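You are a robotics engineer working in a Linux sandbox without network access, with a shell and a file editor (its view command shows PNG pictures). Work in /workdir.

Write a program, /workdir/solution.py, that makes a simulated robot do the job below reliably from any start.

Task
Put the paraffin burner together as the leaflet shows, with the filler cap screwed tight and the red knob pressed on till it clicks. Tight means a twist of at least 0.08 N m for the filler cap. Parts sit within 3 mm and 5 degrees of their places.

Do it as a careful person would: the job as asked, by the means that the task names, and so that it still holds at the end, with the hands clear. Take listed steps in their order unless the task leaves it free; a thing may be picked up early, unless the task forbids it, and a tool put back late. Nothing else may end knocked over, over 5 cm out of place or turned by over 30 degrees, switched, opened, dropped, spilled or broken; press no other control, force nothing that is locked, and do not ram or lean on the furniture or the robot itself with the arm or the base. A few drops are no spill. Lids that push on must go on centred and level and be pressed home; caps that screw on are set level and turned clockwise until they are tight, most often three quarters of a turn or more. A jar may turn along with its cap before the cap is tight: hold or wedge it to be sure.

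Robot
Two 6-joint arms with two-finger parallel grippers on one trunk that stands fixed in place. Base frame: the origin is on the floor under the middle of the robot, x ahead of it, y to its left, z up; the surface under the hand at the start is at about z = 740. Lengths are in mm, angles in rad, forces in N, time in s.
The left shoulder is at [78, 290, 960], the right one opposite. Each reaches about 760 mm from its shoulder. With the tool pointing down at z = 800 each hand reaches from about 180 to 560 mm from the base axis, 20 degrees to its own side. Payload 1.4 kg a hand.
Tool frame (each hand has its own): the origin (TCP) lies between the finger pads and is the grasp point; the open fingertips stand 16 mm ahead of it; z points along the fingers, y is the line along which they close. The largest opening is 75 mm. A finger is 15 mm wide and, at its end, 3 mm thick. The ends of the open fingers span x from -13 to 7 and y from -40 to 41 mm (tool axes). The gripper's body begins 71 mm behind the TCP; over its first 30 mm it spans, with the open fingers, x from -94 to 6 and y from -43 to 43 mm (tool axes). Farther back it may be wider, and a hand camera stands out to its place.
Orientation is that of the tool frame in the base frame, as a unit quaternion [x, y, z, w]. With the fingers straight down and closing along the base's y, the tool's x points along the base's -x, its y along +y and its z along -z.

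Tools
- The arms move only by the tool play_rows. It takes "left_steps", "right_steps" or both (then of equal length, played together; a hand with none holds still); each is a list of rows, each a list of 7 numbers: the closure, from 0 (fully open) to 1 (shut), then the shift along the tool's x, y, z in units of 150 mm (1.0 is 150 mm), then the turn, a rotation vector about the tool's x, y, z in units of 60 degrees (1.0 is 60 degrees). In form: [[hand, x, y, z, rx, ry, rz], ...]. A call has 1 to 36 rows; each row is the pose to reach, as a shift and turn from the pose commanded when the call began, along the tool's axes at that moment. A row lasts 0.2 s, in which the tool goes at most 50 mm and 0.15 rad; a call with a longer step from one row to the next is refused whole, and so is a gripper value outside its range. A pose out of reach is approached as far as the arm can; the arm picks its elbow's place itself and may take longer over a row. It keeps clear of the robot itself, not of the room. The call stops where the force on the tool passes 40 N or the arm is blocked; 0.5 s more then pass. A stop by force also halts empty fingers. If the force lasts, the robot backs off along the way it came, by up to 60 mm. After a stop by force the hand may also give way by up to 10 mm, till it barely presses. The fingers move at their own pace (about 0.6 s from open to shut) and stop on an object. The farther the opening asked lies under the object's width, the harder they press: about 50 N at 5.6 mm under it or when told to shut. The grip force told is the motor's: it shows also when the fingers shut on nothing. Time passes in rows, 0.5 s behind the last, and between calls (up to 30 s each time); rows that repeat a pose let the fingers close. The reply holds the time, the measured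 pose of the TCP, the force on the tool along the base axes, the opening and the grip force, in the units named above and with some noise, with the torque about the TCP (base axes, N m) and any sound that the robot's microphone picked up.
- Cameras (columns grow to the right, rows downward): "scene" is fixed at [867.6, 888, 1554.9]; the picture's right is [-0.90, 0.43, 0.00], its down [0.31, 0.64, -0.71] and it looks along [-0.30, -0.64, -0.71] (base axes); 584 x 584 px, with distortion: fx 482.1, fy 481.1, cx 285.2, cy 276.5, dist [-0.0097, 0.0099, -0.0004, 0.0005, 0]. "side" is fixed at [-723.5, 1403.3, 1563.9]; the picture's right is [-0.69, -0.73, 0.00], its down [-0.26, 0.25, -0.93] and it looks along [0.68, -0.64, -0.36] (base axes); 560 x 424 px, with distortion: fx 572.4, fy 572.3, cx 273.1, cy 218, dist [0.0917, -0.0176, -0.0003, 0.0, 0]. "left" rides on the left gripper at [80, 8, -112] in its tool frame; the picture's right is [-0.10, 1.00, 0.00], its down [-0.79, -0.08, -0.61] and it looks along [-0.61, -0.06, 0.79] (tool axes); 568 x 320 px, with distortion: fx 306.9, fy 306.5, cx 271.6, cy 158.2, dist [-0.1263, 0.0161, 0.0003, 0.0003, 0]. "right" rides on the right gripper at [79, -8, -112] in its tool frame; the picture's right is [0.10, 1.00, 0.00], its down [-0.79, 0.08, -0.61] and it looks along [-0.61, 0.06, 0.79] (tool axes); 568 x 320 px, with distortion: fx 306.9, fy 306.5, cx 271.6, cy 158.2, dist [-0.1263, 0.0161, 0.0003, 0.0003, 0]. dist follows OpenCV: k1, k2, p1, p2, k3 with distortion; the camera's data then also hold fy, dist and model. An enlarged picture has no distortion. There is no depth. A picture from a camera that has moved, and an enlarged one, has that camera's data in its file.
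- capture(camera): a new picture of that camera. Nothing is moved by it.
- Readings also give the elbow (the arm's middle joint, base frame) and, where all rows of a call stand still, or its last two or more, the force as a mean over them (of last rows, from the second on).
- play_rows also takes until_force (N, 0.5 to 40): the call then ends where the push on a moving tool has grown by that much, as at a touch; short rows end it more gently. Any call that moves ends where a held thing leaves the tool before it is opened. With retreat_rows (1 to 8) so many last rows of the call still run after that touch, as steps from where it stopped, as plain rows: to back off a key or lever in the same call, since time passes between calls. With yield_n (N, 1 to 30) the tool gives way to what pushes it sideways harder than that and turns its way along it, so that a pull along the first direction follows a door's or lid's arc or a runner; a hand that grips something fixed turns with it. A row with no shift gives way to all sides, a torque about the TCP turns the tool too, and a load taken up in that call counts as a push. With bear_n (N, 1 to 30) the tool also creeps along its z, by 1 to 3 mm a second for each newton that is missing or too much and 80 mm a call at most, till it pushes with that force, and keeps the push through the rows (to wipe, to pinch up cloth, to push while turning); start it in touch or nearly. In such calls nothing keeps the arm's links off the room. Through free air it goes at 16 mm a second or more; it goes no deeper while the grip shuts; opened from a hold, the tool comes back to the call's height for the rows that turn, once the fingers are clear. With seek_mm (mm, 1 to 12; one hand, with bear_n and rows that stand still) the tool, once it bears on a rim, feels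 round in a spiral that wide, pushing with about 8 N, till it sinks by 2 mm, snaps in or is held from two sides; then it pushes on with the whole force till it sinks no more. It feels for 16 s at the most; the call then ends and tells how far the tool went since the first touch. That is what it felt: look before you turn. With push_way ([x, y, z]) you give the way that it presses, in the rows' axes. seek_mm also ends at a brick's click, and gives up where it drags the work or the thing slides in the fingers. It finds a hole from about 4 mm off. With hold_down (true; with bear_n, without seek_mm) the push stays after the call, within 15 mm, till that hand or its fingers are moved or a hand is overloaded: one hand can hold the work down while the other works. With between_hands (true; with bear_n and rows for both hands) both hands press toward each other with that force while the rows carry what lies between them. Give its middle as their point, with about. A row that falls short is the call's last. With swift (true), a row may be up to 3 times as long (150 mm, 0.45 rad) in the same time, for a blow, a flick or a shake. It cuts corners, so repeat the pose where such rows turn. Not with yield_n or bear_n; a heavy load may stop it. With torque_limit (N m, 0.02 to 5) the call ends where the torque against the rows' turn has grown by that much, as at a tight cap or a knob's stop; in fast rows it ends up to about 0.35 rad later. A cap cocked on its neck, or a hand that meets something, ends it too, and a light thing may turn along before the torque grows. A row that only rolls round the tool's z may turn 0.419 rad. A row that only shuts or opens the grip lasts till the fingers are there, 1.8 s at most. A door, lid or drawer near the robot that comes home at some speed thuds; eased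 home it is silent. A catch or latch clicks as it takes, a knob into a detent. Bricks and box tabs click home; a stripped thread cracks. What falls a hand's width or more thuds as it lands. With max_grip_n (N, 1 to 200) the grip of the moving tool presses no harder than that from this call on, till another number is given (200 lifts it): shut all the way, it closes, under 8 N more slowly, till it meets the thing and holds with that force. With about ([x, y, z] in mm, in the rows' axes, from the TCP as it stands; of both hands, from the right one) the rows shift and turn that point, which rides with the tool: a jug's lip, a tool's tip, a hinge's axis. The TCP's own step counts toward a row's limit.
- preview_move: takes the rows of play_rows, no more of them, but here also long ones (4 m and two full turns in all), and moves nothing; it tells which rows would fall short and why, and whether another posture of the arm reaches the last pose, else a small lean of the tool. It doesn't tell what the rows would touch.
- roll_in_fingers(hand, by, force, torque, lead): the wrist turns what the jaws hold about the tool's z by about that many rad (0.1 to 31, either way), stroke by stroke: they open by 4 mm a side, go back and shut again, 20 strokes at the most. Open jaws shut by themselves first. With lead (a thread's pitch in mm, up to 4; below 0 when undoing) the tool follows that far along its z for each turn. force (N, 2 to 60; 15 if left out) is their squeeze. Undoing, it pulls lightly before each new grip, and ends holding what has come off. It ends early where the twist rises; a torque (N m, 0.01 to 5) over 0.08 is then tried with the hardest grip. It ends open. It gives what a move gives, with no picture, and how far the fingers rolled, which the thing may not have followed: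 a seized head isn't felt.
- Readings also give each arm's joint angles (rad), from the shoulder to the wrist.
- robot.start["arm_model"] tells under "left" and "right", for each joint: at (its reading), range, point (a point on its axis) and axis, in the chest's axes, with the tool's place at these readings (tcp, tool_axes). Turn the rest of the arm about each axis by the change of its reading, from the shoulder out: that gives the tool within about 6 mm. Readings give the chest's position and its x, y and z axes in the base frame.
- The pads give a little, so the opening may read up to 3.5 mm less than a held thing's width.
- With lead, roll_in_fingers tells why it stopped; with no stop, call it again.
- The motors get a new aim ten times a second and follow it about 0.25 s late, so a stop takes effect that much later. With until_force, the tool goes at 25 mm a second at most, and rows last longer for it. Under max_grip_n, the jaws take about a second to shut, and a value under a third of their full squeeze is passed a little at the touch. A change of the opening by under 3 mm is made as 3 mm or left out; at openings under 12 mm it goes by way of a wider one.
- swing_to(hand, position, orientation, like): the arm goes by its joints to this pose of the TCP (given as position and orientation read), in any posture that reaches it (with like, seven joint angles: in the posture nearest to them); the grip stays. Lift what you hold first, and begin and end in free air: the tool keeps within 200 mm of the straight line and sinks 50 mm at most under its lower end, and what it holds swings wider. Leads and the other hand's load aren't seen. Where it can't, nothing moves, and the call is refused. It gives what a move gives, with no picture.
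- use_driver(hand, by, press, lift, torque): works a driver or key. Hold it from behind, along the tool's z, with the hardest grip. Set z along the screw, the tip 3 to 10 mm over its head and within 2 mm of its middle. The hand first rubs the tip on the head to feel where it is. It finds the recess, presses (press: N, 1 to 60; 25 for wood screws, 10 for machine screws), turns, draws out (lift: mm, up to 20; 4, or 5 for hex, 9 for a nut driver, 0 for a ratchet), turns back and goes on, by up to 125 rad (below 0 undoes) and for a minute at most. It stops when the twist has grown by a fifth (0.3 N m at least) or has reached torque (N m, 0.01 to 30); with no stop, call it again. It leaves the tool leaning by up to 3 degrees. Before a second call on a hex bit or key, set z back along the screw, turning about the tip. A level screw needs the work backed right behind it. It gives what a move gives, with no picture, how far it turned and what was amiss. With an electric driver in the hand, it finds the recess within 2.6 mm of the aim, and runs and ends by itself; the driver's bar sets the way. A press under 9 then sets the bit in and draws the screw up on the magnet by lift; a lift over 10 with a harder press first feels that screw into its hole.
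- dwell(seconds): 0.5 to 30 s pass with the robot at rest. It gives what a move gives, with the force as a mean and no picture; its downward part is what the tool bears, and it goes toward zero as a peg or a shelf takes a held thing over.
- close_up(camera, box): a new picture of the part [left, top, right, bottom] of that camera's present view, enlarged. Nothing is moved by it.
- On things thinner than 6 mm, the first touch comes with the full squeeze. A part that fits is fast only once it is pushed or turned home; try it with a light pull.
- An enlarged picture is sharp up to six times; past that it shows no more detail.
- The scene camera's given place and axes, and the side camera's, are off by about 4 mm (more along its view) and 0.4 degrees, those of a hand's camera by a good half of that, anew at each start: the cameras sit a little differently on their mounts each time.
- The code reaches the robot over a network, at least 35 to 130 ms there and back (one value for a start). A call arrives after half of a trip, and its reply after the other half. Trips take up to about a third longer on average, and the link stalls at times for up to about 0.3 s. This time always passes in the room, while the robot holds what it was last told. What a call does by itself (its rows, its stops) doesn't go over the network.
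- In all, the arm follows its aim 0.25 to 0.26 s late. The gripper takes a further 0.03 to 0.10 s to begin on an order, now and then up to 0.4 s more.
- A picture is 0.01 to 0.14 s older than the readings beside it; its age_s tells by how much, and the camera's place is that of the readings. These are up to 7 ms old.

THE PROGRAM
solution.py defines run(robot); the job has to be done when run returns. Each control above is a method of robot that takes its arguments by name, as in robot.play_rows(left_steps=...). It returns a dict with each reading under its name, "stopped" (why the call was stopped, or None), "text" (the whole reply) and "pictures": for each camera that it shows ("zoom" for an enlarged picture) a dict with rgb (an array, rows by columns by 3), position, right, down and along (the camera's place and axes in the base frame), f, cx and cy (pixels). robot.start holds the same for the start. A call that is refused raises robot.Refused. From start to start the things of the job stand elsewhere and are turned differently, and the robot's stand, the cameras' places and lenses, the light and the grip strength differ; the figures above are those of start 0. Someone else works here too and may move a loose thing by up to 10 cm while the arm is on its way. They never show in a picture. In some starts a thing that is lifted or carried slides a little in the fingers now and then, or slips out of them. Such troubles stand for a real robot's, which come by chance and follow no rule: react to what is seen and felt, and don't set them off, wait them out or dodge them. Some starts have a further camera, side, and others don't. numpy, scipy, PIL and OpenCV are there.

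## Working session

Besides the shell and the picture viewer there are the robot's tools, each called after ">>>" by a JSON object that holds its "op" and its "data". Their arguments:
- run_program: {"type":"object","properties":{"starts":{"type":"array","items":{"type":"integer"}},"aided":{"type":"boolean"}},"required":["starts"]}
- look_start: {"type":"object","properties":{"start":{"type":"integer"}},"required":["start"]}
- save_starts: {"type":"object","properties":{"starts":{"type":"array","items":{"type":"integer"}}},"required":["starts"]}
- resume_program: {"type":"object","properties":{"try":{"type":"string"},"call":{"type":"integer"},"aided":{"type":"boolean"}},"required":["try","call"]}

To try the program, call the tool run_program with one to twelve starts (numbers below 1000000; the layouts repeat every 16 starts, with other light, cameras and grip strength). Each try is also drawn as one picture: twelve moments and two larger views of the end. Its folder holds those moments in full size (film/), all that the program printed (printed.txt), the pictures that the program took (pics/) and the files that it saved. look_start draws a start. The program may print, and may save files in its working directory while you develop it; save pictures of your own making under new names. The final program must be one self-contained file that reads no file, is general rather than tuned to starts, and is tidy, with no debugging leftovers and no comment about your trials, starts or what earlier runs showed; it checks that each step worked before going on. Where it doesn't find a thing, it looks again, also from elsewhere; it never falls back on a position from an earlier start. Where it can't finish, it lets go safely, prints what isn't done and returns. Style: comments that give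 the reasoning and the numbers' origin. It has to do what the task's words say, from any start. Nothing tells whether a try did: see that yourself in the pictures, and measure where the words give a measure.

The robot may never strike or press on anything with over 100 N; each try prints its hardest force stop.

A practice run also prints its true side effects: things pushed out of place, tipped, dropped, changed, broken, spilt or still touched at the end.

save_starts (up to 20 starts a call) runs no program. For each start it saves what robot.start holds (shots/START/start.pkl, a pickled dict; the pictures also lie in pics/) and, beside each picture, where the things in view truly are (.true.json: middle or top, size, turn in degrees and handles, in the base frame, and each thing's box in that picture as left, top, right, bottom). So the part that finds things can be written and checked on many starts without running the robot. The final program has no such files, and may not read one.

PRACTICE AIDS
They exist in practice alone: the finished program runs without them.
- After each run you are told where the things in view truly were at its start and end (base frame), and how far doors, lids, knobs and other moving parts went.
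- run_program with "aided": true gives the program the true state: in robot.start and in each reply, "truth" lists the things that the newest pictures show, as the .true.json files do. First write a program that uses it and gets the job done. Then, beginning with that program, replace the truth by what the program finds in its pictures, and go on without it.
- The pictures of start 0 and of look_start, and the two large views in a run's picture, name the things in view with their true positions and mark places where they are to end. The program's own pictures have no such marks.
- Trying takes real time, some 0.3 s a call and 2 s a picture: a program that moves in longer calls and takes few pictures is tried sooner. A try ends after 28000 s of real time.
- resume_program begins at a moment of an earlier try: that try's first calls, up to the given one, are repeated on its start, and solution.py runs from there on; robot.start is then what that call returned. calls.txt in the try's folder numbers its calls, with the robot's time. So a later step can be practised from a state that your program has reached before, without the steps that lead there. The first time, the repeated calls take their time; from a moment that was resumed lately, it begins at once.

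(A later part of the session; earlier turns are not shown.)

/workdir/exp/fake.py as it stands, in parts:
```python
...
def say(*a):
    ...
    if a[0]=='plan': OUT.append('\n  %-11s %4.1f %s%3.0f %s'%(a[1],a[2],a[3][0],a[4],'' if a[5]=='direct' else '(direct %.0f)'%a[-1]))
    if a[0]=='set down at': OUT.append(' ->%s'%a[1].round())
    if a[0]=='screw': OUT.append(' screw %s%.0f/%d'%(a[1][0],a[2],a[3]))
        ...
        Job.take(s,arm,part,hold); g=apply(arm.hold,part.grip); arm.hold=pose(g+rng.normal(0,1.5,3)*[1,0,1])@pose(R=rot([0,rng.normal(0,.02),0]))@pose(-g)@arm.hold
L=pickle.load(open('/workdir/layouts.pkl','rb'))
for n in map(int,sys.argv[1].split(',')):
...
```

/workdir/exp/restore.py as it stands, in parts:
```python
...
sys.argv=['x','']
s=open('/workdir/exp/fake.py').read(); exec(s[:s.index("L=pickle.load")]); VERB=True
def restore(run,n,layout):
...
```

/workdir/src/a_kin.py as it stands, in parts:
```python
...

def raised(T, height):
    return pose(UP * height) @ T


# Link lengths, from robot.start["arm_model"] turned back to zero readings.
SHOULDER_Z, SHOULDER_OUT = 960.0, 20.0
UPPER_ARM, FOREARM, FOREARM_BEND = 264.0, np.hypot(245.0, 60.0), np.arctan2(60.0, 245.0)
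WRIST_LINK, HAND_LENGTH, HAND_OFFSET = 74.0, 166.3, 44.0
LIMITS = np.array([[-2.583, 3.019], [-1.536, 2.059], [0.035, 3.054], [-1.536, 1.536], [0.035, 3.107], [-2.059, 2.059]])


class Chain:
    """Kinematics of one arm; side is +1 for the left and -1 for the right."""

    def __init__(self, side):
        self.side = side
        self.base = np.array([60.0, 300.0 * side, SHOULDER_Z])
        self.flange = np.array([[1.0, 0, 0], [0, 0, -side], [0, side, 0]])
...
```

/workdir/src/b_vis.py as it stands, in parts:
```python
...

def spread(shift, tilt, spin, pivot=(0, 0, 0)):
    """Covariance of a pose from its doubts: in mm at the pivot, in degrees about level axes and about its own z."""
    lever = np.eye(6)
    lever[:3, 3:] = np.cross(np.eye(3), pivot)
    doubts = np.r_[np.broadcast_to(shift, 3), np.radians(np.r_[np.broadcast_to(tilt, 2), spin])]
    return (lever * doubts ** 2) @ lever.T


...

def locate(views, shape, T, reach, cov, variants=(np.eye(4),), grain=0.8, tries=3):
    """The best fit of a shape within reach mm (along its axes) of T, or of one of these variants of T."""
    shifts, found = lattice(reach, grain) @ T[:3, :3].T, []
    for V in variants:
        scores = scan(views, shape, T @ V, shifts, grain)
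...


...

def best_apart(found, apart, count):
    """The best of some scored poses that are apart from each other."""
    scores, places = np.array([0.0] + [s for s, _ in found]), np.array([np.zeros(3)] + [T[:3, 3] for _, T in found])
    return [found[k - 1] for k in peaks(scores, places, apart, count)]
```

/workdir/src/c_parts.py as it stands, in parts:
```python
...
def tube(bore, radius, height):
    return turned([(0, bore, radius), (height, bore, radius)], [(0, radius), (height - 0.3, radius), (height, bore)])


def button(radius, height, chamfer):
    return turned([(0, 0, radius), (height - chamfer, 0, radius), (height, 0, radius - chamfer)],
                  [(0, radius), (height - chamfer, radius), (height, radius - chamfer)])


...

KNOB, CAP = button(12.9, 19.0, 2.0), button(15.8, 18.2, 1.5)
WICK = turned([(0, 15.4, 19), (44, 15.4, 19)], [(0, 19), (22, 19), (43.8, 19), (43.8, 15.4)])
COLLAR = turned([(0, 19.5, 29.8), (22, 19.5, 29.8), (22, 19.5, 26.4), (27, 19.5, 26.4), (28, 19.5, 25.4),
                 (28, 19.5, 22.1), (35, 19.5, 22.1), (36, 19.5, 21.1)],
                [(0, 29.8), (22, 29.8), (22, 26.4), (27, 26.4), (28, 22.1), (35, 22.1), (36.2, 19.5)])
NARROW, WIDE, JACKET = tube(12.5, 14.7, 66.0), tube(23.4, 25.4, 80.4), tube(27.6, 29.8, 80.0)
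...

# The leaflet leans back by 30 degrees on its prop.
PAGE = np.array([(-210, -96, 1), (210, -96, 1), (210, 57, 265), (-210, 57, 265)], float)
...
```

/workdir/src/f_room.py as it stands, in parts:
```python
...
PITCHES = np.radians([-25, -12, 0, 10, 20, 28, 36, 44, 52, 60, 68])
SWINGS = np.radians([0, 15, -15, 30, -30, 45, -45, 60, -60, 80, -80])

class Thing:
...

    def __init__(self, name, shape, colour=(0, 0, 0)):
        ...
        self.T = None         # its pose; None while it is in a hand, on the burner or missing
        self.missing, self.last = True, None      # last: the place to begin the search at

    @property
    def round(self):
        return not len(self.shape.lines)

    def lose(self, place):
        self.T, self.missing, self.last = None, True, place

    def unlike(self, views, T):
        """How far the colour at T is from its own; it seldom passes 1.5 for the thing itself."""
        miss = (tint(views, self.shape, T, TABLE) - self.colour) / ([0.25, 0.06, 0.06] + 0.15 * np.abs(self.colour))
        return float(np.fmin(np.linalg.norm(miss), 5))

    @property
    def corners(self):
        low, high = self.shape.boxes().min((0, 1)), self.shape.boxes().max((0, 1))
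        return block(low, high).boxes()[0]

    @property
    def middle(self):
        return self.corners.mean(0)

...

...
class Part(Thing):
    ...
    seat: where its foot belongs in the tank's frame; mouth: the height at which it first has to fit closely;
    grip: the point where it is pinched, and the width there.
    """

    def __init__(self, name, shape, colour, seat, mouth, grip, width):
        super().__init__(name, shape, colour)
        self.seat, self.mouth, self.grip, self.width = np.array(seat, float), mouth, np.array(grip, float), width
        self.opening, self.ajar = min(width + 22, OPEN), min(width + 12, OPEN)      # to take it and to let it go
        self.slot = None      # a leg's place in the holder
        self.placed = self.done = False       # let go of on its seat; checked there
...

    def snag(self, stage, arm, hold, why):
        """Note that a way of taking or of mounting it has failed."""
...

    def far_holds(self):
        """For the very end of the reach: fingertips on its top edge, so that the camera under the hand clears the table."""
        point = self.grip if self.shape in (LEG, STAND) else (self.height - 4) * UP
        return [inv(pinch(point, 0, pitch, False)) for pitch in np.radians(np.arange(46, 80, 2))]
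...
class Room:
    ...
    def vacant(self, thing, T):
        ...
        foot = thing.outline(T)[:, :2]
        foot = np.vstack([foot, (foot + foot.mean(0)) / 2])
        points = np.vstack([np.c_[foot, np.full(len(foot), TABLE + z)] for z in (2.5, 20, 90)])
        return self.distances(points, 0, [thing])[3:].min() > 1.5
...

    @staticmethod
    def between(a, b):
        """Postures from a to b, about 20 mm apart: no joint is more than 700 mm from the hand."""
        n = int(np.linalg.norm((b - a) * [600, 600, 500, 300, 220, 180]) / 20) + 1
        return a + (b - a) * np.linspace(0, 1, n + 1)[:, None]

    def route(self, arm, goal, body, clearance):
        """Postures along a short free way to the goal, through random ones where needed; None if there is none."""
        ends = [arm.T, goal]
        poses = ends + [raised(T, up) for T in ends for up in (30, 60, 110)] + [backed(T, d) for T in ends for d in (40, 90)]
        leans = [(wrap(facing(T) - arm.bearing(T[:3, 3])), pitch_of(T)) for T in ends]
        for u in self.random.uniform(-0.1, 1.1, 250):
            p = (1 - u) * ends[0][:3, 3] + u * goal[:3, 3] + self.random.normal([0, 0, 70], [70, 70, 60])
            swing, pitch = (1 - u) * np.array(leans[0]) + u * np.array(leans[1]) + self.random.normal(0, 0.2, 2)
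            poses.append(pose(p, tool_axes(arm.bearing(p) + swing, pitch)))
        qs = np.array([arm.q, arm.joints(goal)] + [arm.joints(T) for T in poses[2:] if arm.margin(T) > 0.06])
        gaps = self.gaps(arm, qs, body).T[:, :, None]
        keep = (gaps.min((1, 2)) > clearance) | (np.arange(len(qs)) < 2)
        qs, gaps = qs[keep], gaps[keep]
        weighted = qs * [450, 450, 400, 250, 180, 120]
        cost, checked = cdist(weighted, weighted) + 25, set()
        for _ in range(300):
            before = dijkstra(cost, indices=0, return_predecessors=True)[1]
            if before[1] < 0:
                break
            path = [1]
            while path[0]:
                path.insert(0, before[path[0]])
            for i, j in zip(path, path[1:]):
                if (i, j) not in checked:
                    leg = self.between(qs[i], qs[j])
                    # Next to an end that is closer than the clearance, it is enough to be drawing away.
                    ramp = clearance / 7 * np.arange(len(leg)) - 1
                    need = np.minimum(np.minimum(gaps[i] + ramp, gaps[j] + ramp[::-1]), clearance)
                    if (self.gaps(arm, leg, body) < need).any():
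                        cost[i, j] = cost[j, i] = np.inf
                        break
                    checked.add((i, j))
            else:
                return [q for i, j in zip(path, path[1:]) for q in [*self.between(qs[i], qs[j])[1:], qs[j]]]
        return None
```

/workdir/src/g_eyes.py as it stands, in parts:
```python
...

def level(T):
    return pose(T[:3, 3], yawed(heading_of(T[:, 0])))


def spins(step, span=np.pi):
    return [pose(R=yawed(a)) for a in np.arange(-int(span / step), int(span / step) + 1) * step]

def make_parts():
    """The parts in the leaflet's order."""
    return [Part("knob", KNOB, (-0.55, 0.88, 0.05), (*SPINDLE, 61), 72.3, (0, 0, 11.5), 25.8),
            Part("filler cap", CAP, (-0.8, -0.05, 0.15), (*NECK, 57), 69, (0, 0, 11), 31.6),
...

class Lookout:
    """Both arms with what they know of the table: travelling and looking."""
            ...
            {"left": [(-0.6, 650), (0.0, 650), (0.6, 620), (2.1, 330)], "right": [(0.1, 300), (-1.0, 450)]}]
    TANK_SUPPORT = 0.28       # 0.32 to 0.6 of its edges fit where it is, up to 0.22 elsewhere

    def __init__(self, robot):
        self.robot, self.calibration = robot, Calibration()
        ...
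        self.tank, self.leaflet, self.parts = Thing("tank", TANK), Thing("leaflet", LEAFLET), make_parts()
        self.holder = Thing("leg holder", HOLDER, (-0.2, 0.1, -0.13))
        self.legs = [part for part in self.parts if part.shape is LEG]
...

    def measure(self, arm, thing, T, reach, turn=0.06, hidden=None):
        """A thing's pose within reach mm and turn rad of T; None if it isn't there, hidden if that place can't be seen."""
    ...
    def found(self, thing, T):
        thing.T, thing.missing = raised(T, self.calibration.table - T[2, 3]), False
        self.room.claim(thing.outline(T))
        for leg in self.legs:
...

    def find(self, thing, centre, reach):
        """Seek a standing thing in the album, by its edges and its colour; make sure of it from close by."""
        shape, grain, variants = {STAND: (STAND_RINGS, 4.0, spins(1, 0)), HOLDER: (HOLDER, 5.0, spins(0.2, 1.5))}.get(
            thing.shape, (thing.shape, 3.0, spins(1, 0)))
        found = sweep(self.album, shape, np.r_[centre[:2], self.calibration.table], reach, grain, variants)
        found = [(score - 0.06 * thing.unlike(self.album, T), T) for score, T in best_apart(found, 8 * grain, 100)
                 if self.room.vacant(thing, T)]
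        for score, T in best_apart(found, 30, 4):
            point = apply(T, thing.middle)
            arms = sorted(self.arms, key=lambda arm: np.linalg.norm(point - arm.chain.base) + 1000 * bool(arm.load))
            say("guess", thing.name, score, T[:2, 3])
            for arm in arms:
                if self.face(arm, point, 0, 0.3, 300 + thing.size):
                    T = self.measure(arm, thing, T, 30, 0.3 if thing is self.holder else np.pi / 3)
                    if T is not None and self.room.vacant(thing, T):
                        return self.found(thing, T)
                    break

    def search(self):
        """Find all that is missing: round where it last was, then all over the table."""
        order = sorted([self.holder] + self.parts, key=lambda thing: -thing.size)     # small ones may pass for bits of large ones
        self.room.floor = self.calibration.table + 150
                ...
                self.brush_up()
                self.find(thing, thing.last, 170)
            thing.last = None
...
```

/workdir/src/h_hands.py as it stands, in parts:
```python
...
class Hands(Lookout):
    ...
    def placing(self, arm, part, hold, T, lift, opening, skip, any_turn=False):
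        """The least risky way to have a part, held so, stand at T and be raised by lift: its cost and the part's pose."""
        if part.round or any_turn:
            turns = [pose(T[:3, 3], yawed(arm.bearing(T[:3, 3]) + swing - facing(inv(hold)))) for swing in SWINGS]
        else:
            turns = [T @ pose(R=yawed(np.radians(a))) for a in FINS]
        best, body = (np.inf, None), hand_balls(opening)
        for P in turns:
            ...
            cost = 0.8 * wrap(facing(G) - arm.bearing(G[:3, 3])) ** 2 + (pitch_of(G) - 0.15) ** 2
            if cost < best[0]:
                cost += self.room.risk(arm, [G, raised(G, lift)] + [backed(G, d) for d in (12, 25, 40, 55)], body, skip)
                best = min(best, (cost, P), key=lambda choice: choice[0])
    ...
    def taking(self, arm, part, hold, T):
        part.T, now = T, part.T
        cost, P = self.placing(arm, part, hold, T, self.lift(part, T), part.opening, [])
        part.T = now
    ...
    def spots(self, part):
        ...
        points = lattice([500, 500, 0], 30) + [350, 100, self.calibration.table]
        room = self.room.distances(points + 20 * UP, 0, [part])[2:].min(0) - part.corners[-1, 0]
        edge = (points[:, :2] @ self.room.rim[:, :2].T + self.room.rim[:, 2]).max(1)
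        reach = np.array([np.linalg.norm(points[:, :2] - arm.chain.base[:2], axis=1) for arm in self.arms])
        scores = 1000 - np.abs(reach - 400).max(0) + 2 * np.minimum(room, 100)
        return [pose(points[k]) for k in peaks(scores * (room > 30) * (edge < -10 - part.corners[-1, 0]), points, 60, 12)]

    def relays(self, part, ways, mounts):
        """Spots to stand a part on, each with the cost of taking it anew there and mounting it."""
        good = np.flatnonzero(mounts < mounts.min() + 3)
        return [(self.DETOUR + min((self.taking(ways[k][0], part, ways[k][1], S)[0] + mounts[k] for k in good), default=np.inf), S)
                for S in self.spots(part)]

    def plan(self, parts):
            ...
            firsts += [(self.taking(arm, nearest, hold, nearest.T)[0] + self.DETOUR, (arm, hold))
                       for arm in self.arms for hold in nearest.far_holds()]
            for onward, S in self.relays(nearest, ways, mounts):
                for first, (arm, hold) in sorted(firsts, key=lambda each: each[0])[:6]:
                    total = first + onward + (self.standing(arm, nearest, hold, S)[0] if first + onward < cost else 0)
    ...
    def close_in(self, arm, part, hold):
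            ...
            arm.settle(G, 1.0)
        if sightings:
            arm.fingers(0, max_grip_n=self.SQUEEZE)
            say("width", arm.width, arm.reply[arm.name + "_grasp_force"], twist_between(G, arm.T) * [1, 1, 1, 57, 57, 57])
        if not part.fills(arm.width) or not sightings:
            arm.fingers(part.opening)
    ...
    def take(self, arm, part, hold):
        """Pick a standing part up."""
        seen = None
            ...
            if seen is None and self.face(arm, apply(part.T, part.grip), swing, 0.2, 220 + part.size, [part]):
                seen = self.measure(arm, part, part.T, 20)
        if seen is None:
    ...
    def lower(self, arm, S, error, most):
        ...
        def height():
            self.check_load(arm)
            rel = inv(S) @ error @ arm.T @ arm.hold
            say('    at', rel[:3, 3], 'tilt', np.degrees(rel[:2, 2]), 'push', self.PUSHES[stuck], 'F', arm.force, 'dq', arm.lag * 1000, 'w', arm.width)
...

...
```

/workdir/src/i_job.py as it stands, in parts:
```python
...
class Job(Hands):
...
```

View /workdir/v/a.png

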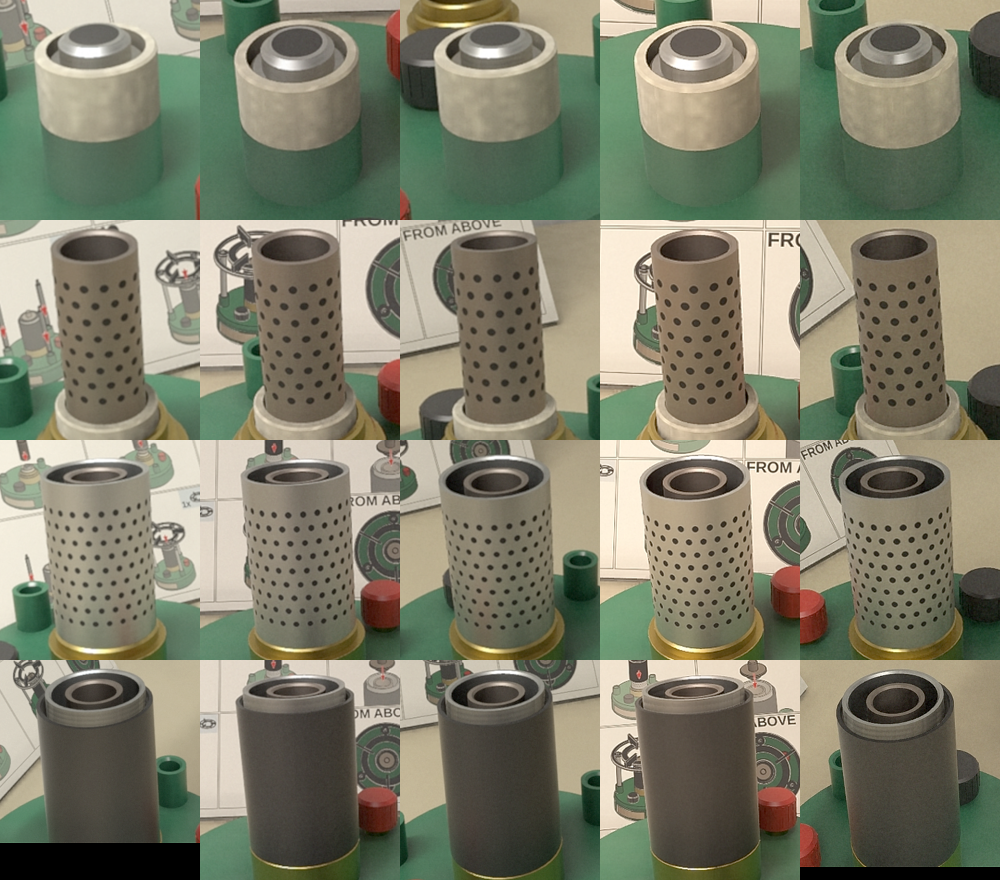

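```bash
cd /workdir/exp && cat > ends2.py <<'E'
from ends import *
def halves(v,T):
    eye=apply(inv(T),v.T[:3,3]); out=[]
    for zs in ((4,8,12,16,19),(25,28,32,36,40)):
        p=np.array([[*around(19,a),z] for a in range(0,360,10) for z in zs]); p=p[~WICK.hides(p,eye)]
        out.append(np.median(v.colours(apply(T,p)),0))
    return out[1]-out[0]
R=np.array([halves(unpack(n['views'][0]),n['items'][0][1]) for r,n in notes('see wick','02[01]_*') if n['rest'][0]>.32 and n['rest'][-1]>=20])
print(len(R),'upright: bright',np.percentile(R.mean(1),[0,10,50,90,100]),'red-blue',np.percentile(R[:,0]-R[:,2],[0,10,50,90,100]))
d=drops(47)[2]; t=d['new'][0]
for vd in d['views']:
    v=unpack(vd); T=pose([*t['centre'][:2],784],rot([0,np.pi,0])); f=locate([v],WICK,T,6,spread(3,.3,.01)); print(f.support,halves(v,f.T))
E
python3 ends2.py; cat > feas.py <<'E'
import sys
sys.argv=['x','']
s=open('/workdir/exp/fake.py').read(); exec(s[:s.index("L=pickle.load")])
job=Fake(Robot(0)); job.room.claim(np.array([[800,700,0],[800,-400,0],[200,700,0.]])); arm=job.arms[0]; body=hand_balls(50)
for h in (13,48):
  print('grip height',h)
  for r in (300,400,500,600,680):
    row=[]
    for sw in (-120,-100,-80,-45,0,45,80,100,120):
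        ok=[p for p in range(-70,80,5) if job.room.risk(arm,(lambda G:[G,raised(G,25)]+[backed(G,d) for d in (12,25,40,55)])(pinch(np.r_[arm.chain.base[:2]+around(r,-20),740+h],np.radians(sw-20),np.radians(p),h>25)),body)<12]
        row.append('%4d:%s'%(sw,'%3d..%3d'%(ok[0],ok[-1]) if ok else '   -    '))
    print(r,*row)
E
OMP_NUM_THREADS=1 python3 feas.py
```

```text
30 upright: bright [-0.08 -0.    0.2   0.32  0.36] red-blue [-0.06 -0.05 -0.02  0.01  0.03]
0.14474132787701738 [0.15 0.15 0.1 ]
0.1627214108413772 [0.18 0.19 0.19]
0.22940118370044507 [0.15 0.17 0.14]
grip height 13
300 -120:-40..  5 -100:-40.. 30  -80:-40.. 50  -45:-40.. 50    0:-30.. 30   45:-40.. 35   80:-40.. 50  100:-40.. 30  120:-40..  5
400 -120:-40..  0 -100:-40.. 35  -80:-40.. 50  -45:-20.. 50    0:-15.. 50   45:-20.. 50   80:-40.. 50  100:-40.. 35  120:-40..  0
500 -120:-40..  0 -100:-40.. 25  -80:-10.. 50  -45:  5.. 50    0:  5.. 50   45:  5.. 50   80:-10.. 50  100:-40.. 25  120:-40..  0
600 -120:-40..-35 -100:   -      -80:   -      -45: 35.. 50    0: 30.. 50   45: 35.. 50   80:   -      100:   -      120:-40..-35
680 -120:   -     -100:   -      -80:   -      -45:   -        0: 50.. 50   45:   -       80:   -      100:   -      120:   -    
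grip height 48
300 -120:-50..  5 -100:-60.. 30  -80:-60.. 50  -45:-35.. 60    0:-25.. 40   45:-35.. 40   80:-60.. 50  100:-60.. 30  120:-60..  5
400 -120:-60..  0 -100:-60.. 35  -80:-45.. 60  -45:-20.. 60    0:-10.. 60   45:-20.. 60   80:-45.. 60  100:-60.. 35  120:-60..  0
500 -120:-60..  0 -100:-55.. 20  -80: -5.. 60  -45:  5.. 60    0: 10.. 60   45:  5.. 60   80: -5.. 60  100:-55.. 20  120:-60..  0
600 -120:-55..-35 -100:   -      -80:   -      -45: 35.. 60    0: 30.. 60   45: 35.. 60   80:   -      100:   -      120:-55..-35
680 -120:   -     -100:   -      -80:   -      -45:   -        0: 50.. 60   45:   -       80:   -      100:   -      120:   -    
```

```bash
cd /workdir && python3 - <<'E'
from rep import *
rep('src/a_kin.py', '''def raised(T, height):
    return pose(UP * height) @ T
''', '''def raised(T, height):
    return pose(UP * height) @ T


def lean_of(T):
    """How far a thing has fallen over about its own y; 0 if it stands, or would come to stand when let go of."""
    lean = np.arctan2(-T[2, 0], T[2, 2])
    return lean * (abs(lean) > 0.6)


def level(T):
    return pose(T[:3, 3], yawed(facing(T)) @ rot([0, lean_of(T), 0]))


def about(point, R):
    return pose(point - R @ point, R)
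''')
rep('src/g_eyes.py', '''def level(T):
    return pose(T[:3, 3], yawed(heading_of(T[:, 0])))


''', '')
rep('src/b_vis.py', '''def spread(shift, tilt, spin, pivot=(0, 0, 0)):
    """Covariance of a pose from its doubts: in mm at the pivot, in degrees about level axes and about its own z."""
    lever = np.eye(6)
    lever[:3, 3:] = np.cross(np.eye(3), pivot)
''', '''def spread(shift, tilt, spin, pivot=(0, 0, 0), axes=np.eye(3)):
    """Covariance of a pose from its doubts along these axes of its frame: in mm at the pivot, in degrees about x, y and z."""
    lever = np.kron(np.eye(2), axes)
    lever[:3, 3:] = np.cross(np.eye(3), pivot) @ axes
''', '''def locate(views, shape, T, reach, cov, variants=(np.eye(4),), grain=0.8, tries=3):
    """The best fit of a shape within reach mm (along its axes) of T, or of one of these variants of T."""
    shifts, found = lattice(reach, grain) @ T[:3, :3].T, []
''', '''def locate(views, shape, T, reach, cov, variants=(np.eye(4),), grain=0.8, tries=3, axes=np.eye(3)):
    """The best fit of a shape within reach mm (along these axes of its frame) of T, or of one of these variants of T."""
    shifts, found = lattice(reach, grain) @ (T[:3, :3] @ axes).T, []
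''')
rep('src/c_parts.py', '''[(0, radius), (height - 0.3, radius), (height, bore)])''', '''[(0, bore), (0, radius), (height - 0.3, radius), (height, bore)])''',
'''def button(radius, height, chamfer):
    return turned([(0, 0, radius), (height - chamfer, 0, radius), (height, 0, radius - chamfer)],
                  [(0, radius), (height - chamfer, radius), (height, radius - chamfer)])
''', '''def button(bore, radius, height, chamfer):
    return turned([(0, bore, radius), (12, bore, radius), (12, 0, radius), (height - chamfer, 0, radius), (height, 0, radius - chamfer)],
                  [(0, bore), (0, radius), (height - chamfer, radius), (height, radius - chamfer)])
''', 'button(12.9, 19.0, 2.0), button(15.8, 18.2, 1.5)', 'button(3.3, 12.9, 19.0, 2.0), button(13.3, 15.8, 18.2, 1.5)',
'[(0, 19), (22, 19), (43.8, 19)', '[(0, 15.4), (0, 19), (22, 19), (43.8, 19)',
'[(0, 29.8), (22, 29.8), (22, 26.4)', '[(0, 19.5), (0, 29.8), (22, 29.8), (22, 26.4)',
'''# The leaflet leans back''', '''# The leans (degrees) at which a fallen part can come to rest, from its outline. The tubes are alike at both ends.
RESTS = {KNOB: (90, 180), CAP: (90, 180), WICK: (90, 180), COLLAR: (90, 122, 180), SPREADER: (42, 132, 180),
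         NARROW: (90,), WIDE: (90,), JACKET: (90,), LEG: (90,)}

# The leaflet leans back''')
rep('src/f_room.py', '80, -80])', '80, -80, 100, -100])',
'''        self.missing, self.last = True, None      # last: the place to begin the search at
''', '''        self.missing, self.last = True, None      # last: the place to begin the search at
        self.leans, self.fallen = [0.0], False    # how it may be lying; whether it last was found other than upright
''', '''        self.T, self.missing, self.last = None, True, place
''', '''        self.T, self.missing, self.last = None, True, np.r_[place[:2], TABLE + 20]
        self.leans = np.radians([0, *RESTS.get(self.shape, ())])

    def rest(self, lean):
        """Its pose when it touches a floor at z = 0 at this lean, with its middle over the origin."""
        R, rings = rot([0, lean, 0]), self.shape.rings
        return pose([-R[0, 2] * self.height / 2, 0, (rings[:, 3:4] * abs(R[2, 0]) - rings[:, 4:] * R[2, 2]).max()], R)
''', '''        foot = np.vstack([foot, (foot + foot.mean(0)) / 2])
''', '''        # What has fallen may have come to rest against something.
        foot = np.vstack([foot + shrink * (foot.mean(0) - foot) for shrink in (0.15 * bool(lean_of(T)), 0.5)])
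''', '''        self.seat, self.mouth, self.grip, self.width = np.array(seat, float), mouth, np.array(grip, float), width
        self.opening, self.ajar = min(width + 22, OPEN), min(width + 12, OPEN)      # to take it and to let it go
''', '''        self.seat, self.mouth, self.grips = np.array(seat, float), mouth, grips
''', 'def __init__(self, name, shape, colour, seat, mouth, grip, width):', 'def __init__(self, name, shape, colour, seat, mouth, *grips):',
'''    grip: the point where it is pinched, and the width there.
''', '''    grips: the point where it is pinched with the width there, and another if it is taken differently when it has fallen.
''', '''    def snag(self, stage''', '''    @property
    def grip(self):
        return np.array(self.grips[-self.fallen][:3], float)

    @property
    def width(self):
        return self.grips[-self.fallen][3]

    @property
    def opening(self):
        """The fingers' opening to take it."""
        return min(self.width + 22, OPEN)

    @property
    def ajar(self):
        """The fingers' opening to let it go."""
        return min(self.width + 12, OPEN)

    def snag(self, stage''', '''    def far_holds(self):
        """For the very end of the reach: fingertips on its top edge, so that the camera under the hand clears the table."""
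        point =''', '''    def makeshifts(self):
        """Holds that only serve to stand it elsewhere.

        Fallen, it is taken at any angle to its axis, by the very fingertips if it is thin. At the very end of the reach
        they go on its top edge, so that the camera under the hand clears the table.
        """
        if self.fallen:
            return [pose(max(9.5 - self.width / 2, 0) * UP) @ inv(pinch(self.grip, 0, pitch, False))
                    for pitch in np.radians(np.arange(-180, 180, 4))]
        point =''')
s=open('src/g_eyes.py').read()
import re
a=s.index('    return [Part("knob"'); b=s.index('class Lookout')
blk=s[a:b]
blk2=re.sub(r'\((0|48), 0, ([\d.]+)\), ([\d.]+)\)', r'(\1, 0, \2, \3))', blk).replace('(0, 0, 23.5, 14))','(0, 0, 23.5, 14), (0, 0, 11, 40))')
print(blk2); open('src/g_eyes.py','w').write(s[:a]+blk2+s[b:])
E
cat rep.py; grep -n "pose(-" src/*.py | cut -c1-170
```

```text
    return [Part("knob", KNOB, (-0.55, 0.88, 0.05), (*SPINDLE, 61), 72.3, (0, 0, 11.5, 25.8)),
            Part("filler cap", CAP, (-0.8, -0.05, 0.15), (*NECK, 57), 69, (0, 0, 11, 31.6)),
            Part("wick", WICK, (-0.25, 0, 0), (0, 0, 55), 94, (0, 0, 30, 38)),
            Part("collar", COLLAR, (-0.72, 0.11, -0.5), (0, 0, 55), 99, (0, 0, 13, 59.6)),
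            Part("narrow tube", NARROW, (-0.65, 0.06, 0), (0, 0, 95), 103, (0, 0, 48, 29.4)),
            Part("wide tube", WIDE, (-0.35, 0, 0.02), (0, 0, 83), 91, (0, 0, 62, 50.8)),
            Part("jacket", JACKET, (-1.1, -0.02, 0.09), (0, 0, 77), 163, (0, 0, 62, 59.6)),
            Part("spreader", SPREADER, (-0.55, 0.03, 0.08), (0, 0, 151), 161, (0, 0, 23.5, 14), (0, 0, 11, 40)),
            *[Part("leg", LEG, (-0.2, 0, 0), (*socket, 55), 79, (0, 0, 106, 12.8)) for socket in SOCKETS],
            Part("pot stand", STAND, (-1.08, -0.03, 0.11), (0, 0, 180), 193, (48, 0, 15, 5.3))]



def rep(f,*pairs):
    p='/workdir/'+f; s=open(p).read()
    for a,b in zip(pairs[::2],pairs[1::2]):
        assert s.count(a)==1,(f,s.count(a),a)
        s=s.replace(a,b)
    open(p,'w').write(s)
def between(f,a,b,new):
    p='/workdir/'+f; s=open(p).read(); i=s.index(a); j=s.index(b,i) if b else len(s)
    open(p,'w').write(s[:i]+new+s[j:])
src/a_kin.py:43:    return pose(-T[:3, :3].T @ T[:3, 3], T[:3, :3].T)
src/e_arm.py:96:        return pose(self.chain.base, rot(self.errors(change)[10:13])) @ pose(-self.chain.base)
src/g_eyes.py:122:            tilts = [pose(55 * UP, rot(w)) @ pose(-55 * UP) for w in lattice([0.05, 0.05, 0], 0.05)]
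src/h_hands.py:133:            G = pose(apply(part.T, part.grip), level(part.T)[:3, :3]) @ pose(-part.grip) @ inv(hold)
src/h_hands.py:241:            turns = [pose(part.grip) @ pose(R=rot(a * hold[1, :3])) @ pose(-part.grip) for a in np.arange(-0.7, 0.71, 0.035)]
```

```bash
cd /workdir && python3 - <<'E'
from rep import *
rep('src/e_arm.py','pose(self.chain.base, rot(self.errors(change)[10:13])) @ pose(-self.chain.base)','about(self.chain.base, rot(self.errors(change)[10:13]))')
rep('src/g_eyes.py','pose(55 * UP, rot(w)) @ pose(-55 * UP)','about(55 * UP, rot(w))','(0, 0, 11.5, 25.8))','(0, 0, 11.5, 25.8), (0, 0, 8.5, 25.8))','(0, 0, 11, 31.6))','(0, 0, 11, 31.6), (0, 0, 8, 31.6))')
between('src/g_eyes.py','    def measure(self','        self.room.claim(thing.outline(T))','''    @staticmethod
    def match(view, thing, T, reach, turn, either_end=False):
        """The best fit of a thing that rests on the table within reach mm and turn rad of T."""
        lean, grain = lean_of(T), np.clip(reach / 15, 0.8, 1.5)
        axes, pivot, eye = rot([0, -lean, 0]), thing.middle * bool(lean), apply(inv(T), view.T[:3, 3])
        free = thing.round and abs(T[2, 2]) > 0.9       # a turn wouldn't show
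        turns = [about(pivot, axes @ V[:3, :3] @ axes.T) for V in spins(grain / min(thing.size, 50), 0 if free else turn)]
        variants = [pose(eye * nearer) @ V for nearer in (-0.025, 0, 0.025) for V in turns]
        if either_end:
            variants += [V @ pose(R=yawed(np.pi)) for V in variants]
        tilt = [0.3, 3.0] if lean and not free else 1.0 if thing.shape is LEG else 0.3
        cov = spread([reach, reach, 3.0], tilt, 0.01 if free else 20 + 57 * turn, pivot, axes)
        fit = locate([view], thing.shape, T, [reach, reach, 0], cov, variants, grain, 5, axes)
        return fit if fit.count >= 30 else Fit(T)

    def measure(self, arm, thing, T, reach, turn=0.06, hidden=None):
        """A thing's pose within reach mm and turn rad of T; None if it isn't there, hidden if that place can't be seen."""
        inside = [leg for leg in self.legs if thing is self.holder and leg.slot is not None]
        whole = Thing(thing.name, sum((LEG.at(*leg.slot) for leg in inside), thing.shape))
        view = self.look(arm, whole.outline(T), reach + 4, [thing] + inside)
        if len(view.edges(whole.shape, T, 2.0)[0]) < 45:
            note("hidden " + thing.name, [view], [(whole.shape, T)])
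            return hidden
        fit = self.match(view, whole, T, reach, turn, 0 < len(inside) < 3)
        note("see " + thing.name, [view], [(whole.shape, fit.T)], fit.support, fit.count, thing.unlike([view], fit.T), fit.T[:3, 3] - T[:3, 3], reach)
        if fit.support < self.SUPPORT * thing.crisp:
            return None
        return fit.T if thing.shape is LEG and not lean_of(T) else level(fit.T)

    def how_it_lies(self, arm, part, point):
        """The pose of a part that may have tumbled, near a point that the hand faces; None if it isn't there.

        Its outline is much the same end for end, so that is settled by two more looks from the sides.
        """
        ground = pose([*point[:2], self.calibration.table])
        views = [self.look(arm, [point], part.size + 25, [part])]
        fits = [self.match(views[0], part, ground @ V @ part.rest(lean), 25, np.pi / 5) for lean in part.leans
                for V in spins(2 * np.pi / 5, np.pi * (0 < lean < 3))]
        best = max(fits, key=lambda fit: fit.support)
        note("lies " + part.name, views, [(part.shape, best.T)], best.support, np.degrees(lean_of(best.T)), part.unlike(views, best.T), np.array([f.support for f in fits]))
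        if best.support < self.SUPPORT:
            return None
        views += [self.look(arm, part.outline(best.T), 12, [part]) for swing in (1.0, -1.0)
                  if self.face(arm, apply(best.T, part.middle), swing, 0.4, 220 + part.size)]
        poses = [level(best.T), level(best.T) @ about(part.middle, rot([0, np.pi, 0]))]
        poses = [T for T in poses if np.abs(part.leans - abs(lean_of(T))).min() < 0.3]
        fits = [[self.match(view, part, T, 5, 0.06) for view in views] for T in poses]
        scores = [np.mean([fit.support + 0.5 * pallor(view, fit.T) * (part.shape is WICK) for view, fit in zip(views, each)]) for each in fits]
        for each in fits: note("ends " + part.name, views, [(part.shape, each[1 % len(each)].T)], np.array([f.support for f in each]), np.array(scores))
        return poses[np.argmax(scores)] if max(scores, default=0) > self.SUPPORT else None

    def found(self, thing, T):
        thing.T = raised(T, self.calibration.table + thing.rest(lean_of(T))[2, 3] - T[2, 3])
        thing.missing, thing.fallen = False, bool(lean_of(T))
''')
rep('src/g_eyes.py','''    TANK_SUPPORT = 0.28       # 0.32 to 0.6 of its edges fit where it is, up to 0.22 elsewhere
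''','''    TANK_SUPPORT = 0.28       # 0.32 to 0.6 of its edges fit where it is, up to 0.22 elsewhere
    SUPPORT = 0.32            # for the other things, 0.4 to 0.8 and up to 0.25
''','''def make_parts():''','''def pallor(view, T):
    """How much brighter a wick's cloth half is than its metal half, as a logarithm: about 0.2 the right way up."""
    halves = [np.array([[*around(19, a), z + start] for a in range(0, 360, 10) for z in (4, 9, 14, 19)]) for start in (0, 22)]
    metal, cloth = (view.colours(apply(T, half[~WICK.hides(half, apply(inv(T), view.T[:3, 3]))])) for half in halves)
    return np.median(cloth) - np.median(metal) if len(metal) and len(cloth) else 0.0


def make_parts():''')
between('src/g_eyes.py','    def find(self','    def search(self','''    def find(self, thing, centre, reach):
        """Seek a thing in the album, by its edges and its colour; make sure of it from close by."""
        ways = [V @ thing.rest(lean) for lean in thing.leans for V in spins(min(6 / thing.size, 0.5), np.pi * (0 < lean < 3))]
        shape, grain, variants = {STAND: (STAND_RINGS, 4.0, ways), HOLDER: (HOLDER, 5.0, spins(0.2, 1.5))}.get(
            thing.shape, (thing.shape, 3.0, ways))
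        found = sweep(self.album, shape, np.r_[centre[:2], self.calibration.table], reach, grain, variants)
        found = [(score - 0.06 * thing.unlike(self.album, T), T) for score, T in best_apart(found, 8 * grain, 100, thing.middle)
                 if self.room.vacant(thing, T)]
        for score, T in best_apart(found, 30, 4, thing.middle):
            point = apply(T, thing.middle)
            arms = sorted(self.arms, key=lambda arm: np.linalg.norm(point - arm.chain.base) + 1000 * bool(arm.load))
            say("guess", thing.name, score, point[:2], np.degrees(lean_of(T)))
            for arm in arms:
                if self.face(arm, point, 0, 0.3, 300 + thing.size):
                    T = (self.how_it_lies(arm, thing, point) if len(thing.leans) > 1 else
                         self.measure(arm, thing, T, 30, 0.3 if thing is self.holder else np.pi / 3))
                    if T is not None and self.room.vacant(thing, T):
                        return self.found(thing, T)
                    break

''')
rep('src/g_eyes.py','self.find(thing, thing.last, 170)','self.find(thing, thing.last, 260)      # what falls can bounce that far')
rep('src/b_vis.py','''def best_apart(found, apart, count):
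    """The best of some scored poses that are apart from each other."""
    scores, places = np.array([0.0] + [s for s, _ in found]), np.array([np.zeros(3)] + [T[:3, 3] for _, T in found])
''','''def best_apart(found, apart, count, middle=(0, 0, 0)):
    """The best of some scored poses whose middles are apart from each other."""
    scores, places = np.array([0.0] + [s for s, _ in found]), np.array([np.zeros(3)] + [apply(T, middle) for _, T in found])
''')
rep('src/h_hands.py','''        """The least risky way to have a part, held so, stand at T and be raised by lift: its cost and the part's pose."""
        if part.round or any_turn:
            turns = [pose(T[:3, 3], yawed(arm.bearing(T[:3, 3]) + swing - facing(inv(hold)))) for swing in SWINGS]
        else:
            turns = [T @ pose(R=yawed(np.radians(a))) for a in FINS]
''','''        """The least risky way to have a part, held so, rest at T and be raised by lift: its cost and the part's pose."""
        if any_turn or part.round and abs(T[2, 2]) > 0.9:
            middle = apply(T, part.middle)
            turns = [about(middle, yawed(arm.bearing(middle) + swing - facing(T @ inv(hold)))) @ T for swing in SWINGS]
        else:
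            turns = [T @ pose(R=yawed(np.radians(a))) for a in ((0, 180) if part.round else FINS)]
''','''            if cost < best[0]:
''','''            if cost < best[0] and -1.2 < pitch_of(G) < 1.45:       # beyond these, the hand's body or camera is in the table
''','self.placing(arm, part, hold, T, self.lift(part, T), part.opening, [])','self.placing(arm, part, hold, level(T), self.lift(part, T), part.opening, [])',
'''        room = self.room.distances(points + 20 * UP, 0, [part])[2:].min(0) - part.corners[-1, 0]
''','''        radius = part.size if part.fallen else part.corners[-1, 0]
        room = self.room.distances(points + 20 * UP, 0, [part])[2:].min(0) - radius
''','(edge < -10 - part.corners[-1, 0])','(edge < -10 - radius)',
'''        """Spots to stand a part on, each with the cost of taking it anew there and mounting it."""
        good = np.flatnonzero(mounts < mounts.min() + 3)
        return [(self.DETOUR + min((self.taking(ways[k][0], part, ways[k][1], S)[0] + mounts[k] for k in good), default=np.inf), S)
                for S in self.spots(part)]
''','''        """Poses to leave a part in, each with the cost of taking it anew there and mounting it.

        Close over the table a hand can turn a part by about 90 degrees. So one that has fallen may have to be laid on its
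        side on the way up; a squat one can be let go of askew, and rocks the rest of the way.
        """
        good, leans = np.flatnonzero(mounts < mounts.min() + 3), {0: 0.0}
        if part.fallen:
            leans.update({90: 3 * self.DETOUR}, **{})
            leans.update({15: 1, 30: 4, 100: 3 * self.DETOUR + 2} if part.height < 50 else {})
        spots = [(self.DETOUR + min((self.taking(ways[k][0], part, ways[k][1], S)[0] + mounts[k] for k in good), default=np.inf), S)
                 for S in self.spots(part)]
        return sorted([(cost + extra, S @ part.rest(np.radians(each))) for cost, S in spots for lean, extra in leans.items()
                       for each in {lean, -lean}], key=lambda relay: relay[0])
'''.replace(', **{}',''),
'nearest.far_holds()]','nearest.makeshifts()]','key=lambda each: each[0])[:6]:','key=lambda each: each[0])[:None if nearest.fallen else 6]:',
'''            rel = inv(S) @ error @ arm.T @ arm.hold
''','''            rel = inv(S) @ error @ arm.T @ arm.hold
''','return rel[2, 3]','return (error @ arm.T @ arm.hold - S)[2, 3]',
'pose(part.grip) @ pose(R=rot(a * hold[1, :3])) @ pose(-part.grip)','about(part.grip, rot(a * hold[1, :3]))',
'''        if sightings:
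            arm.fingers(0,''','''        if sightings:
            if part.fallen and part.shape is LEG:       # so thin that the fingertips have to skim the table
                arm.go(raised(G, -5), lag=arm.trim, stride=3)
            arm.fingers(0,''','"""Pick a standing part up."""','"""Pick a part up."""',
'seen = self.measure(arm, part, part.T, 20)','seen = self.measure(arm, part, part.T, 20, 0.3 if part.fallen else 0.06)',
'say("set down at", S[:2, 3], cost, dearest)','say("set down at", S[:2, 3], cost, dearest, np.degrees([np.arctan2(-S[2, 0], S[2, 2]), pitch_of(S @ inv(arm.hold)), wrap(facing(S @ inv(arm.hold)) - arm.bearing(S[:3, 3]))]).round())')
rep('src/i_job.py','("T", "slot", "missing", "last")','("T", "slot", "missing", "last", "leans", "fallen")')
E
python3 - <<'E'
import sys; sys.path.insert(0,'/workdir')
from rep import *
rep('exp/fake.py',"OUT.append(' ->%s'%a[1].round())","OUT.append(' ->%s%s'%(a[1].round().astype(int),a[4].astype(int)))")
E
cat > exp/fake2.py <<'E'
# dry run of the recovery: one part lies somewhere
import sys
args=sys.argv[1:]; sys.argv=['x','']+args[1:]
s=open('/workdir/exp/fake.py').read(); exec(s[:s.index("L=pickle.load")])
L=pickle.load(open('/workdir/layouts.pkl','rb'))
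a,b=map(int,args[0].split('-'))
for seed in range(a,b):
    r=np.random.default_rng(seed); n=int(r.integers(16)); t0=time.time(); job=Fake(Robot(n)); job.true={t['name']:tpose(t) for t in L[n]}; OUT.clear()
    lg=[np.array(t['centre']) for t in L[n] if 'leg' in t['name'] and 'hold' not in t['name']]
    if 'leg holder' not in job.true and lg: job.true['leg holder']=pose([*np.mean(lg,0)[:2],740],yawed(heading_of(lg[-1]-lg[0])))
    job.calibrate(); job.search(); k=seed%11; part=job.parts[k]
    for p in job.parts[:k]: job.tank.shape+=p.shape.at(*p.seat); p.T,p.done,p.placed,p.slot=None,True,True,None
    home=part.T[:3,3]; part.lose(home); part.slot=None; part.last=None; lean=r.choice(part.leans[1:])
    while True:
        u=r.uniform(); p=home*(1-u)+u*job.tank.T[:3,3]+r.normal(0,60,3); T=pose([*p[:2],740],yawed(r.uniform(0,6.3)))@part.rest(lean)
        if job.room.vacant(part,T): break
    job.found(part,T); tr=0
    try:
      for _ in range(12):
        try: job.step(part)
        except Trouble as e: say('TROUBLE',part.name,e); tr+=1+2*('no hand' in str(e))
        if part.placed or tr>2: break
    except SystemExit: pass
    print(seed,'L%d'%n,part.name,int(np.degrees(lean)),p[:2].astype(int),'ok' if part.placed else 'FAILED','%.0fs'%(time.time()-t0),' |'.join(' '.join(l.split()) for l in ''.join(OUT).split('\n')).replace(part.name+' ','').replace('(direct inf) ',''),flush=True)
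E
export OMP_NUM_THREADS=1; (timeout 560 python3 exp/fake2.py 0-11 > /tmp/f1 2>&1 &  timeout 560 python3 exp/fake2.py 11-22 > /tmp/f2 2>&1; wait); cat /tmp/f1 /tmp/f2 | cut -c1-220
```

```text
0 L13 knob 180 [519 331] ok 80s  |57.0 l-128 ->[442 289][-90 -38 79] |36.5 l-52 ->[441 282][-15 -37 80] |5.2 l 20
1 L7 filler cap 180 [450  70] FAILED 133s  |62.9 l140 ->[432 45][90 50 0] |56.1 l 96 ->[432 45][90 7 0] |56.1 l 96 ->[432 45][90 6 0] |56.1 l 96 ->[432 45][90 6 0] |56.1 l 96 ->[432 45][90 5 0] |56.1 l 96 ->[432 45][90 7
2 L13 wick 90 [ 542 -164] ok 26s  |45.7 r-80 ->[549 -9][-100 20 0] |24.2 l-52 ->[471 286][-15 -37 79] |2.2 l 20
3 L12 collar 90 [529 -46] ok 10s  |24.9 l-36 (direct inf)
4 L11 narrow tube 90 [625  28] ok 20s  |39.4 l-56 ->[290 310][ 0 -57 -80] |1.7 l 10
5 L10 wide tube 90 [348 328] ok 5s  |8.8 l 52
6 L7 jacket 90 [ 321 -214] ok 3s  |9.4 r 60
7 L15 spreader 132 [ 428 -170] FAILED 2s  |inf l-25 !no hand can bring the to its place
8 L11 leg 90 [560 -36] FAILED 6s  |56.5 l132 !there is no way to bring the to its place !there is no way to bring the to its place !there is no way to bring the to its place
9 L6 leg 90 [509  31] FAILED 6s  |50.0 l112 !there is no way to bring the to its place !there is no way to bring the to its place !there is no way to bring the to its place
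10 L12 leg 90 [ 493 -121] FAILED 1s  |inf l-25 !no hand can bring the to its place
11 L2 knob 90 [349 280] ok 38s  |38.6 l-60 ->[352 216][-30 -30 -44] |4.9 l 10
12 L9 filler cap 90 [439 292] ok 29s  |48.5 l104 ->[341 310][90 14 0] |12.5 l 68
13 L14 wick 180 [641 270] FAILED 7s  |inf l-25 !no hand can bring the to its place
14 L2 collar 180 [266 -97] ok 25s  |44.2 r144 ->[368 27][90 55 0] |9.2 l 52
15 L14 narrow tube 90 [409 187] ok 21s  |40.2 r128 ->[358 45][90 38 0] |13.2 l 68
16 L8 wide tube 90 [501 267] FAILED 25s  |38.1 l100 ->[400 336][90 11 0] |37.9 l 96 ->[400 336][90 7 0] |37.9 l 96 ->[400 336][90 6 0] |37.9 l 96 ->[400 336][90 4 0] |37.9 l 96 ->[400 336][90 7 0] |37.9 l 96 ->[400 336][
17 L11 jacket 90 [591 -64] FAILED 2s  |inf l-25 !no hand can bring the to its place
18 L14 spreader 132 [527  55] FAILED 2s  |inf l-25 !no hand can bring the to its place
19 L9 leg 90 [524  29] ok 5s  |28.5 l 80 (direct inf)
20 L14 leg 90 [587  36] FAILED 15s  |58.1 r136 !there is no way to bring the to its place !there is no way to bring the to its place !there is no way to bring the to its place
21 L4 leg 90 [422 -77] ok 11s  |25.1 l 76 (direct inf)
```

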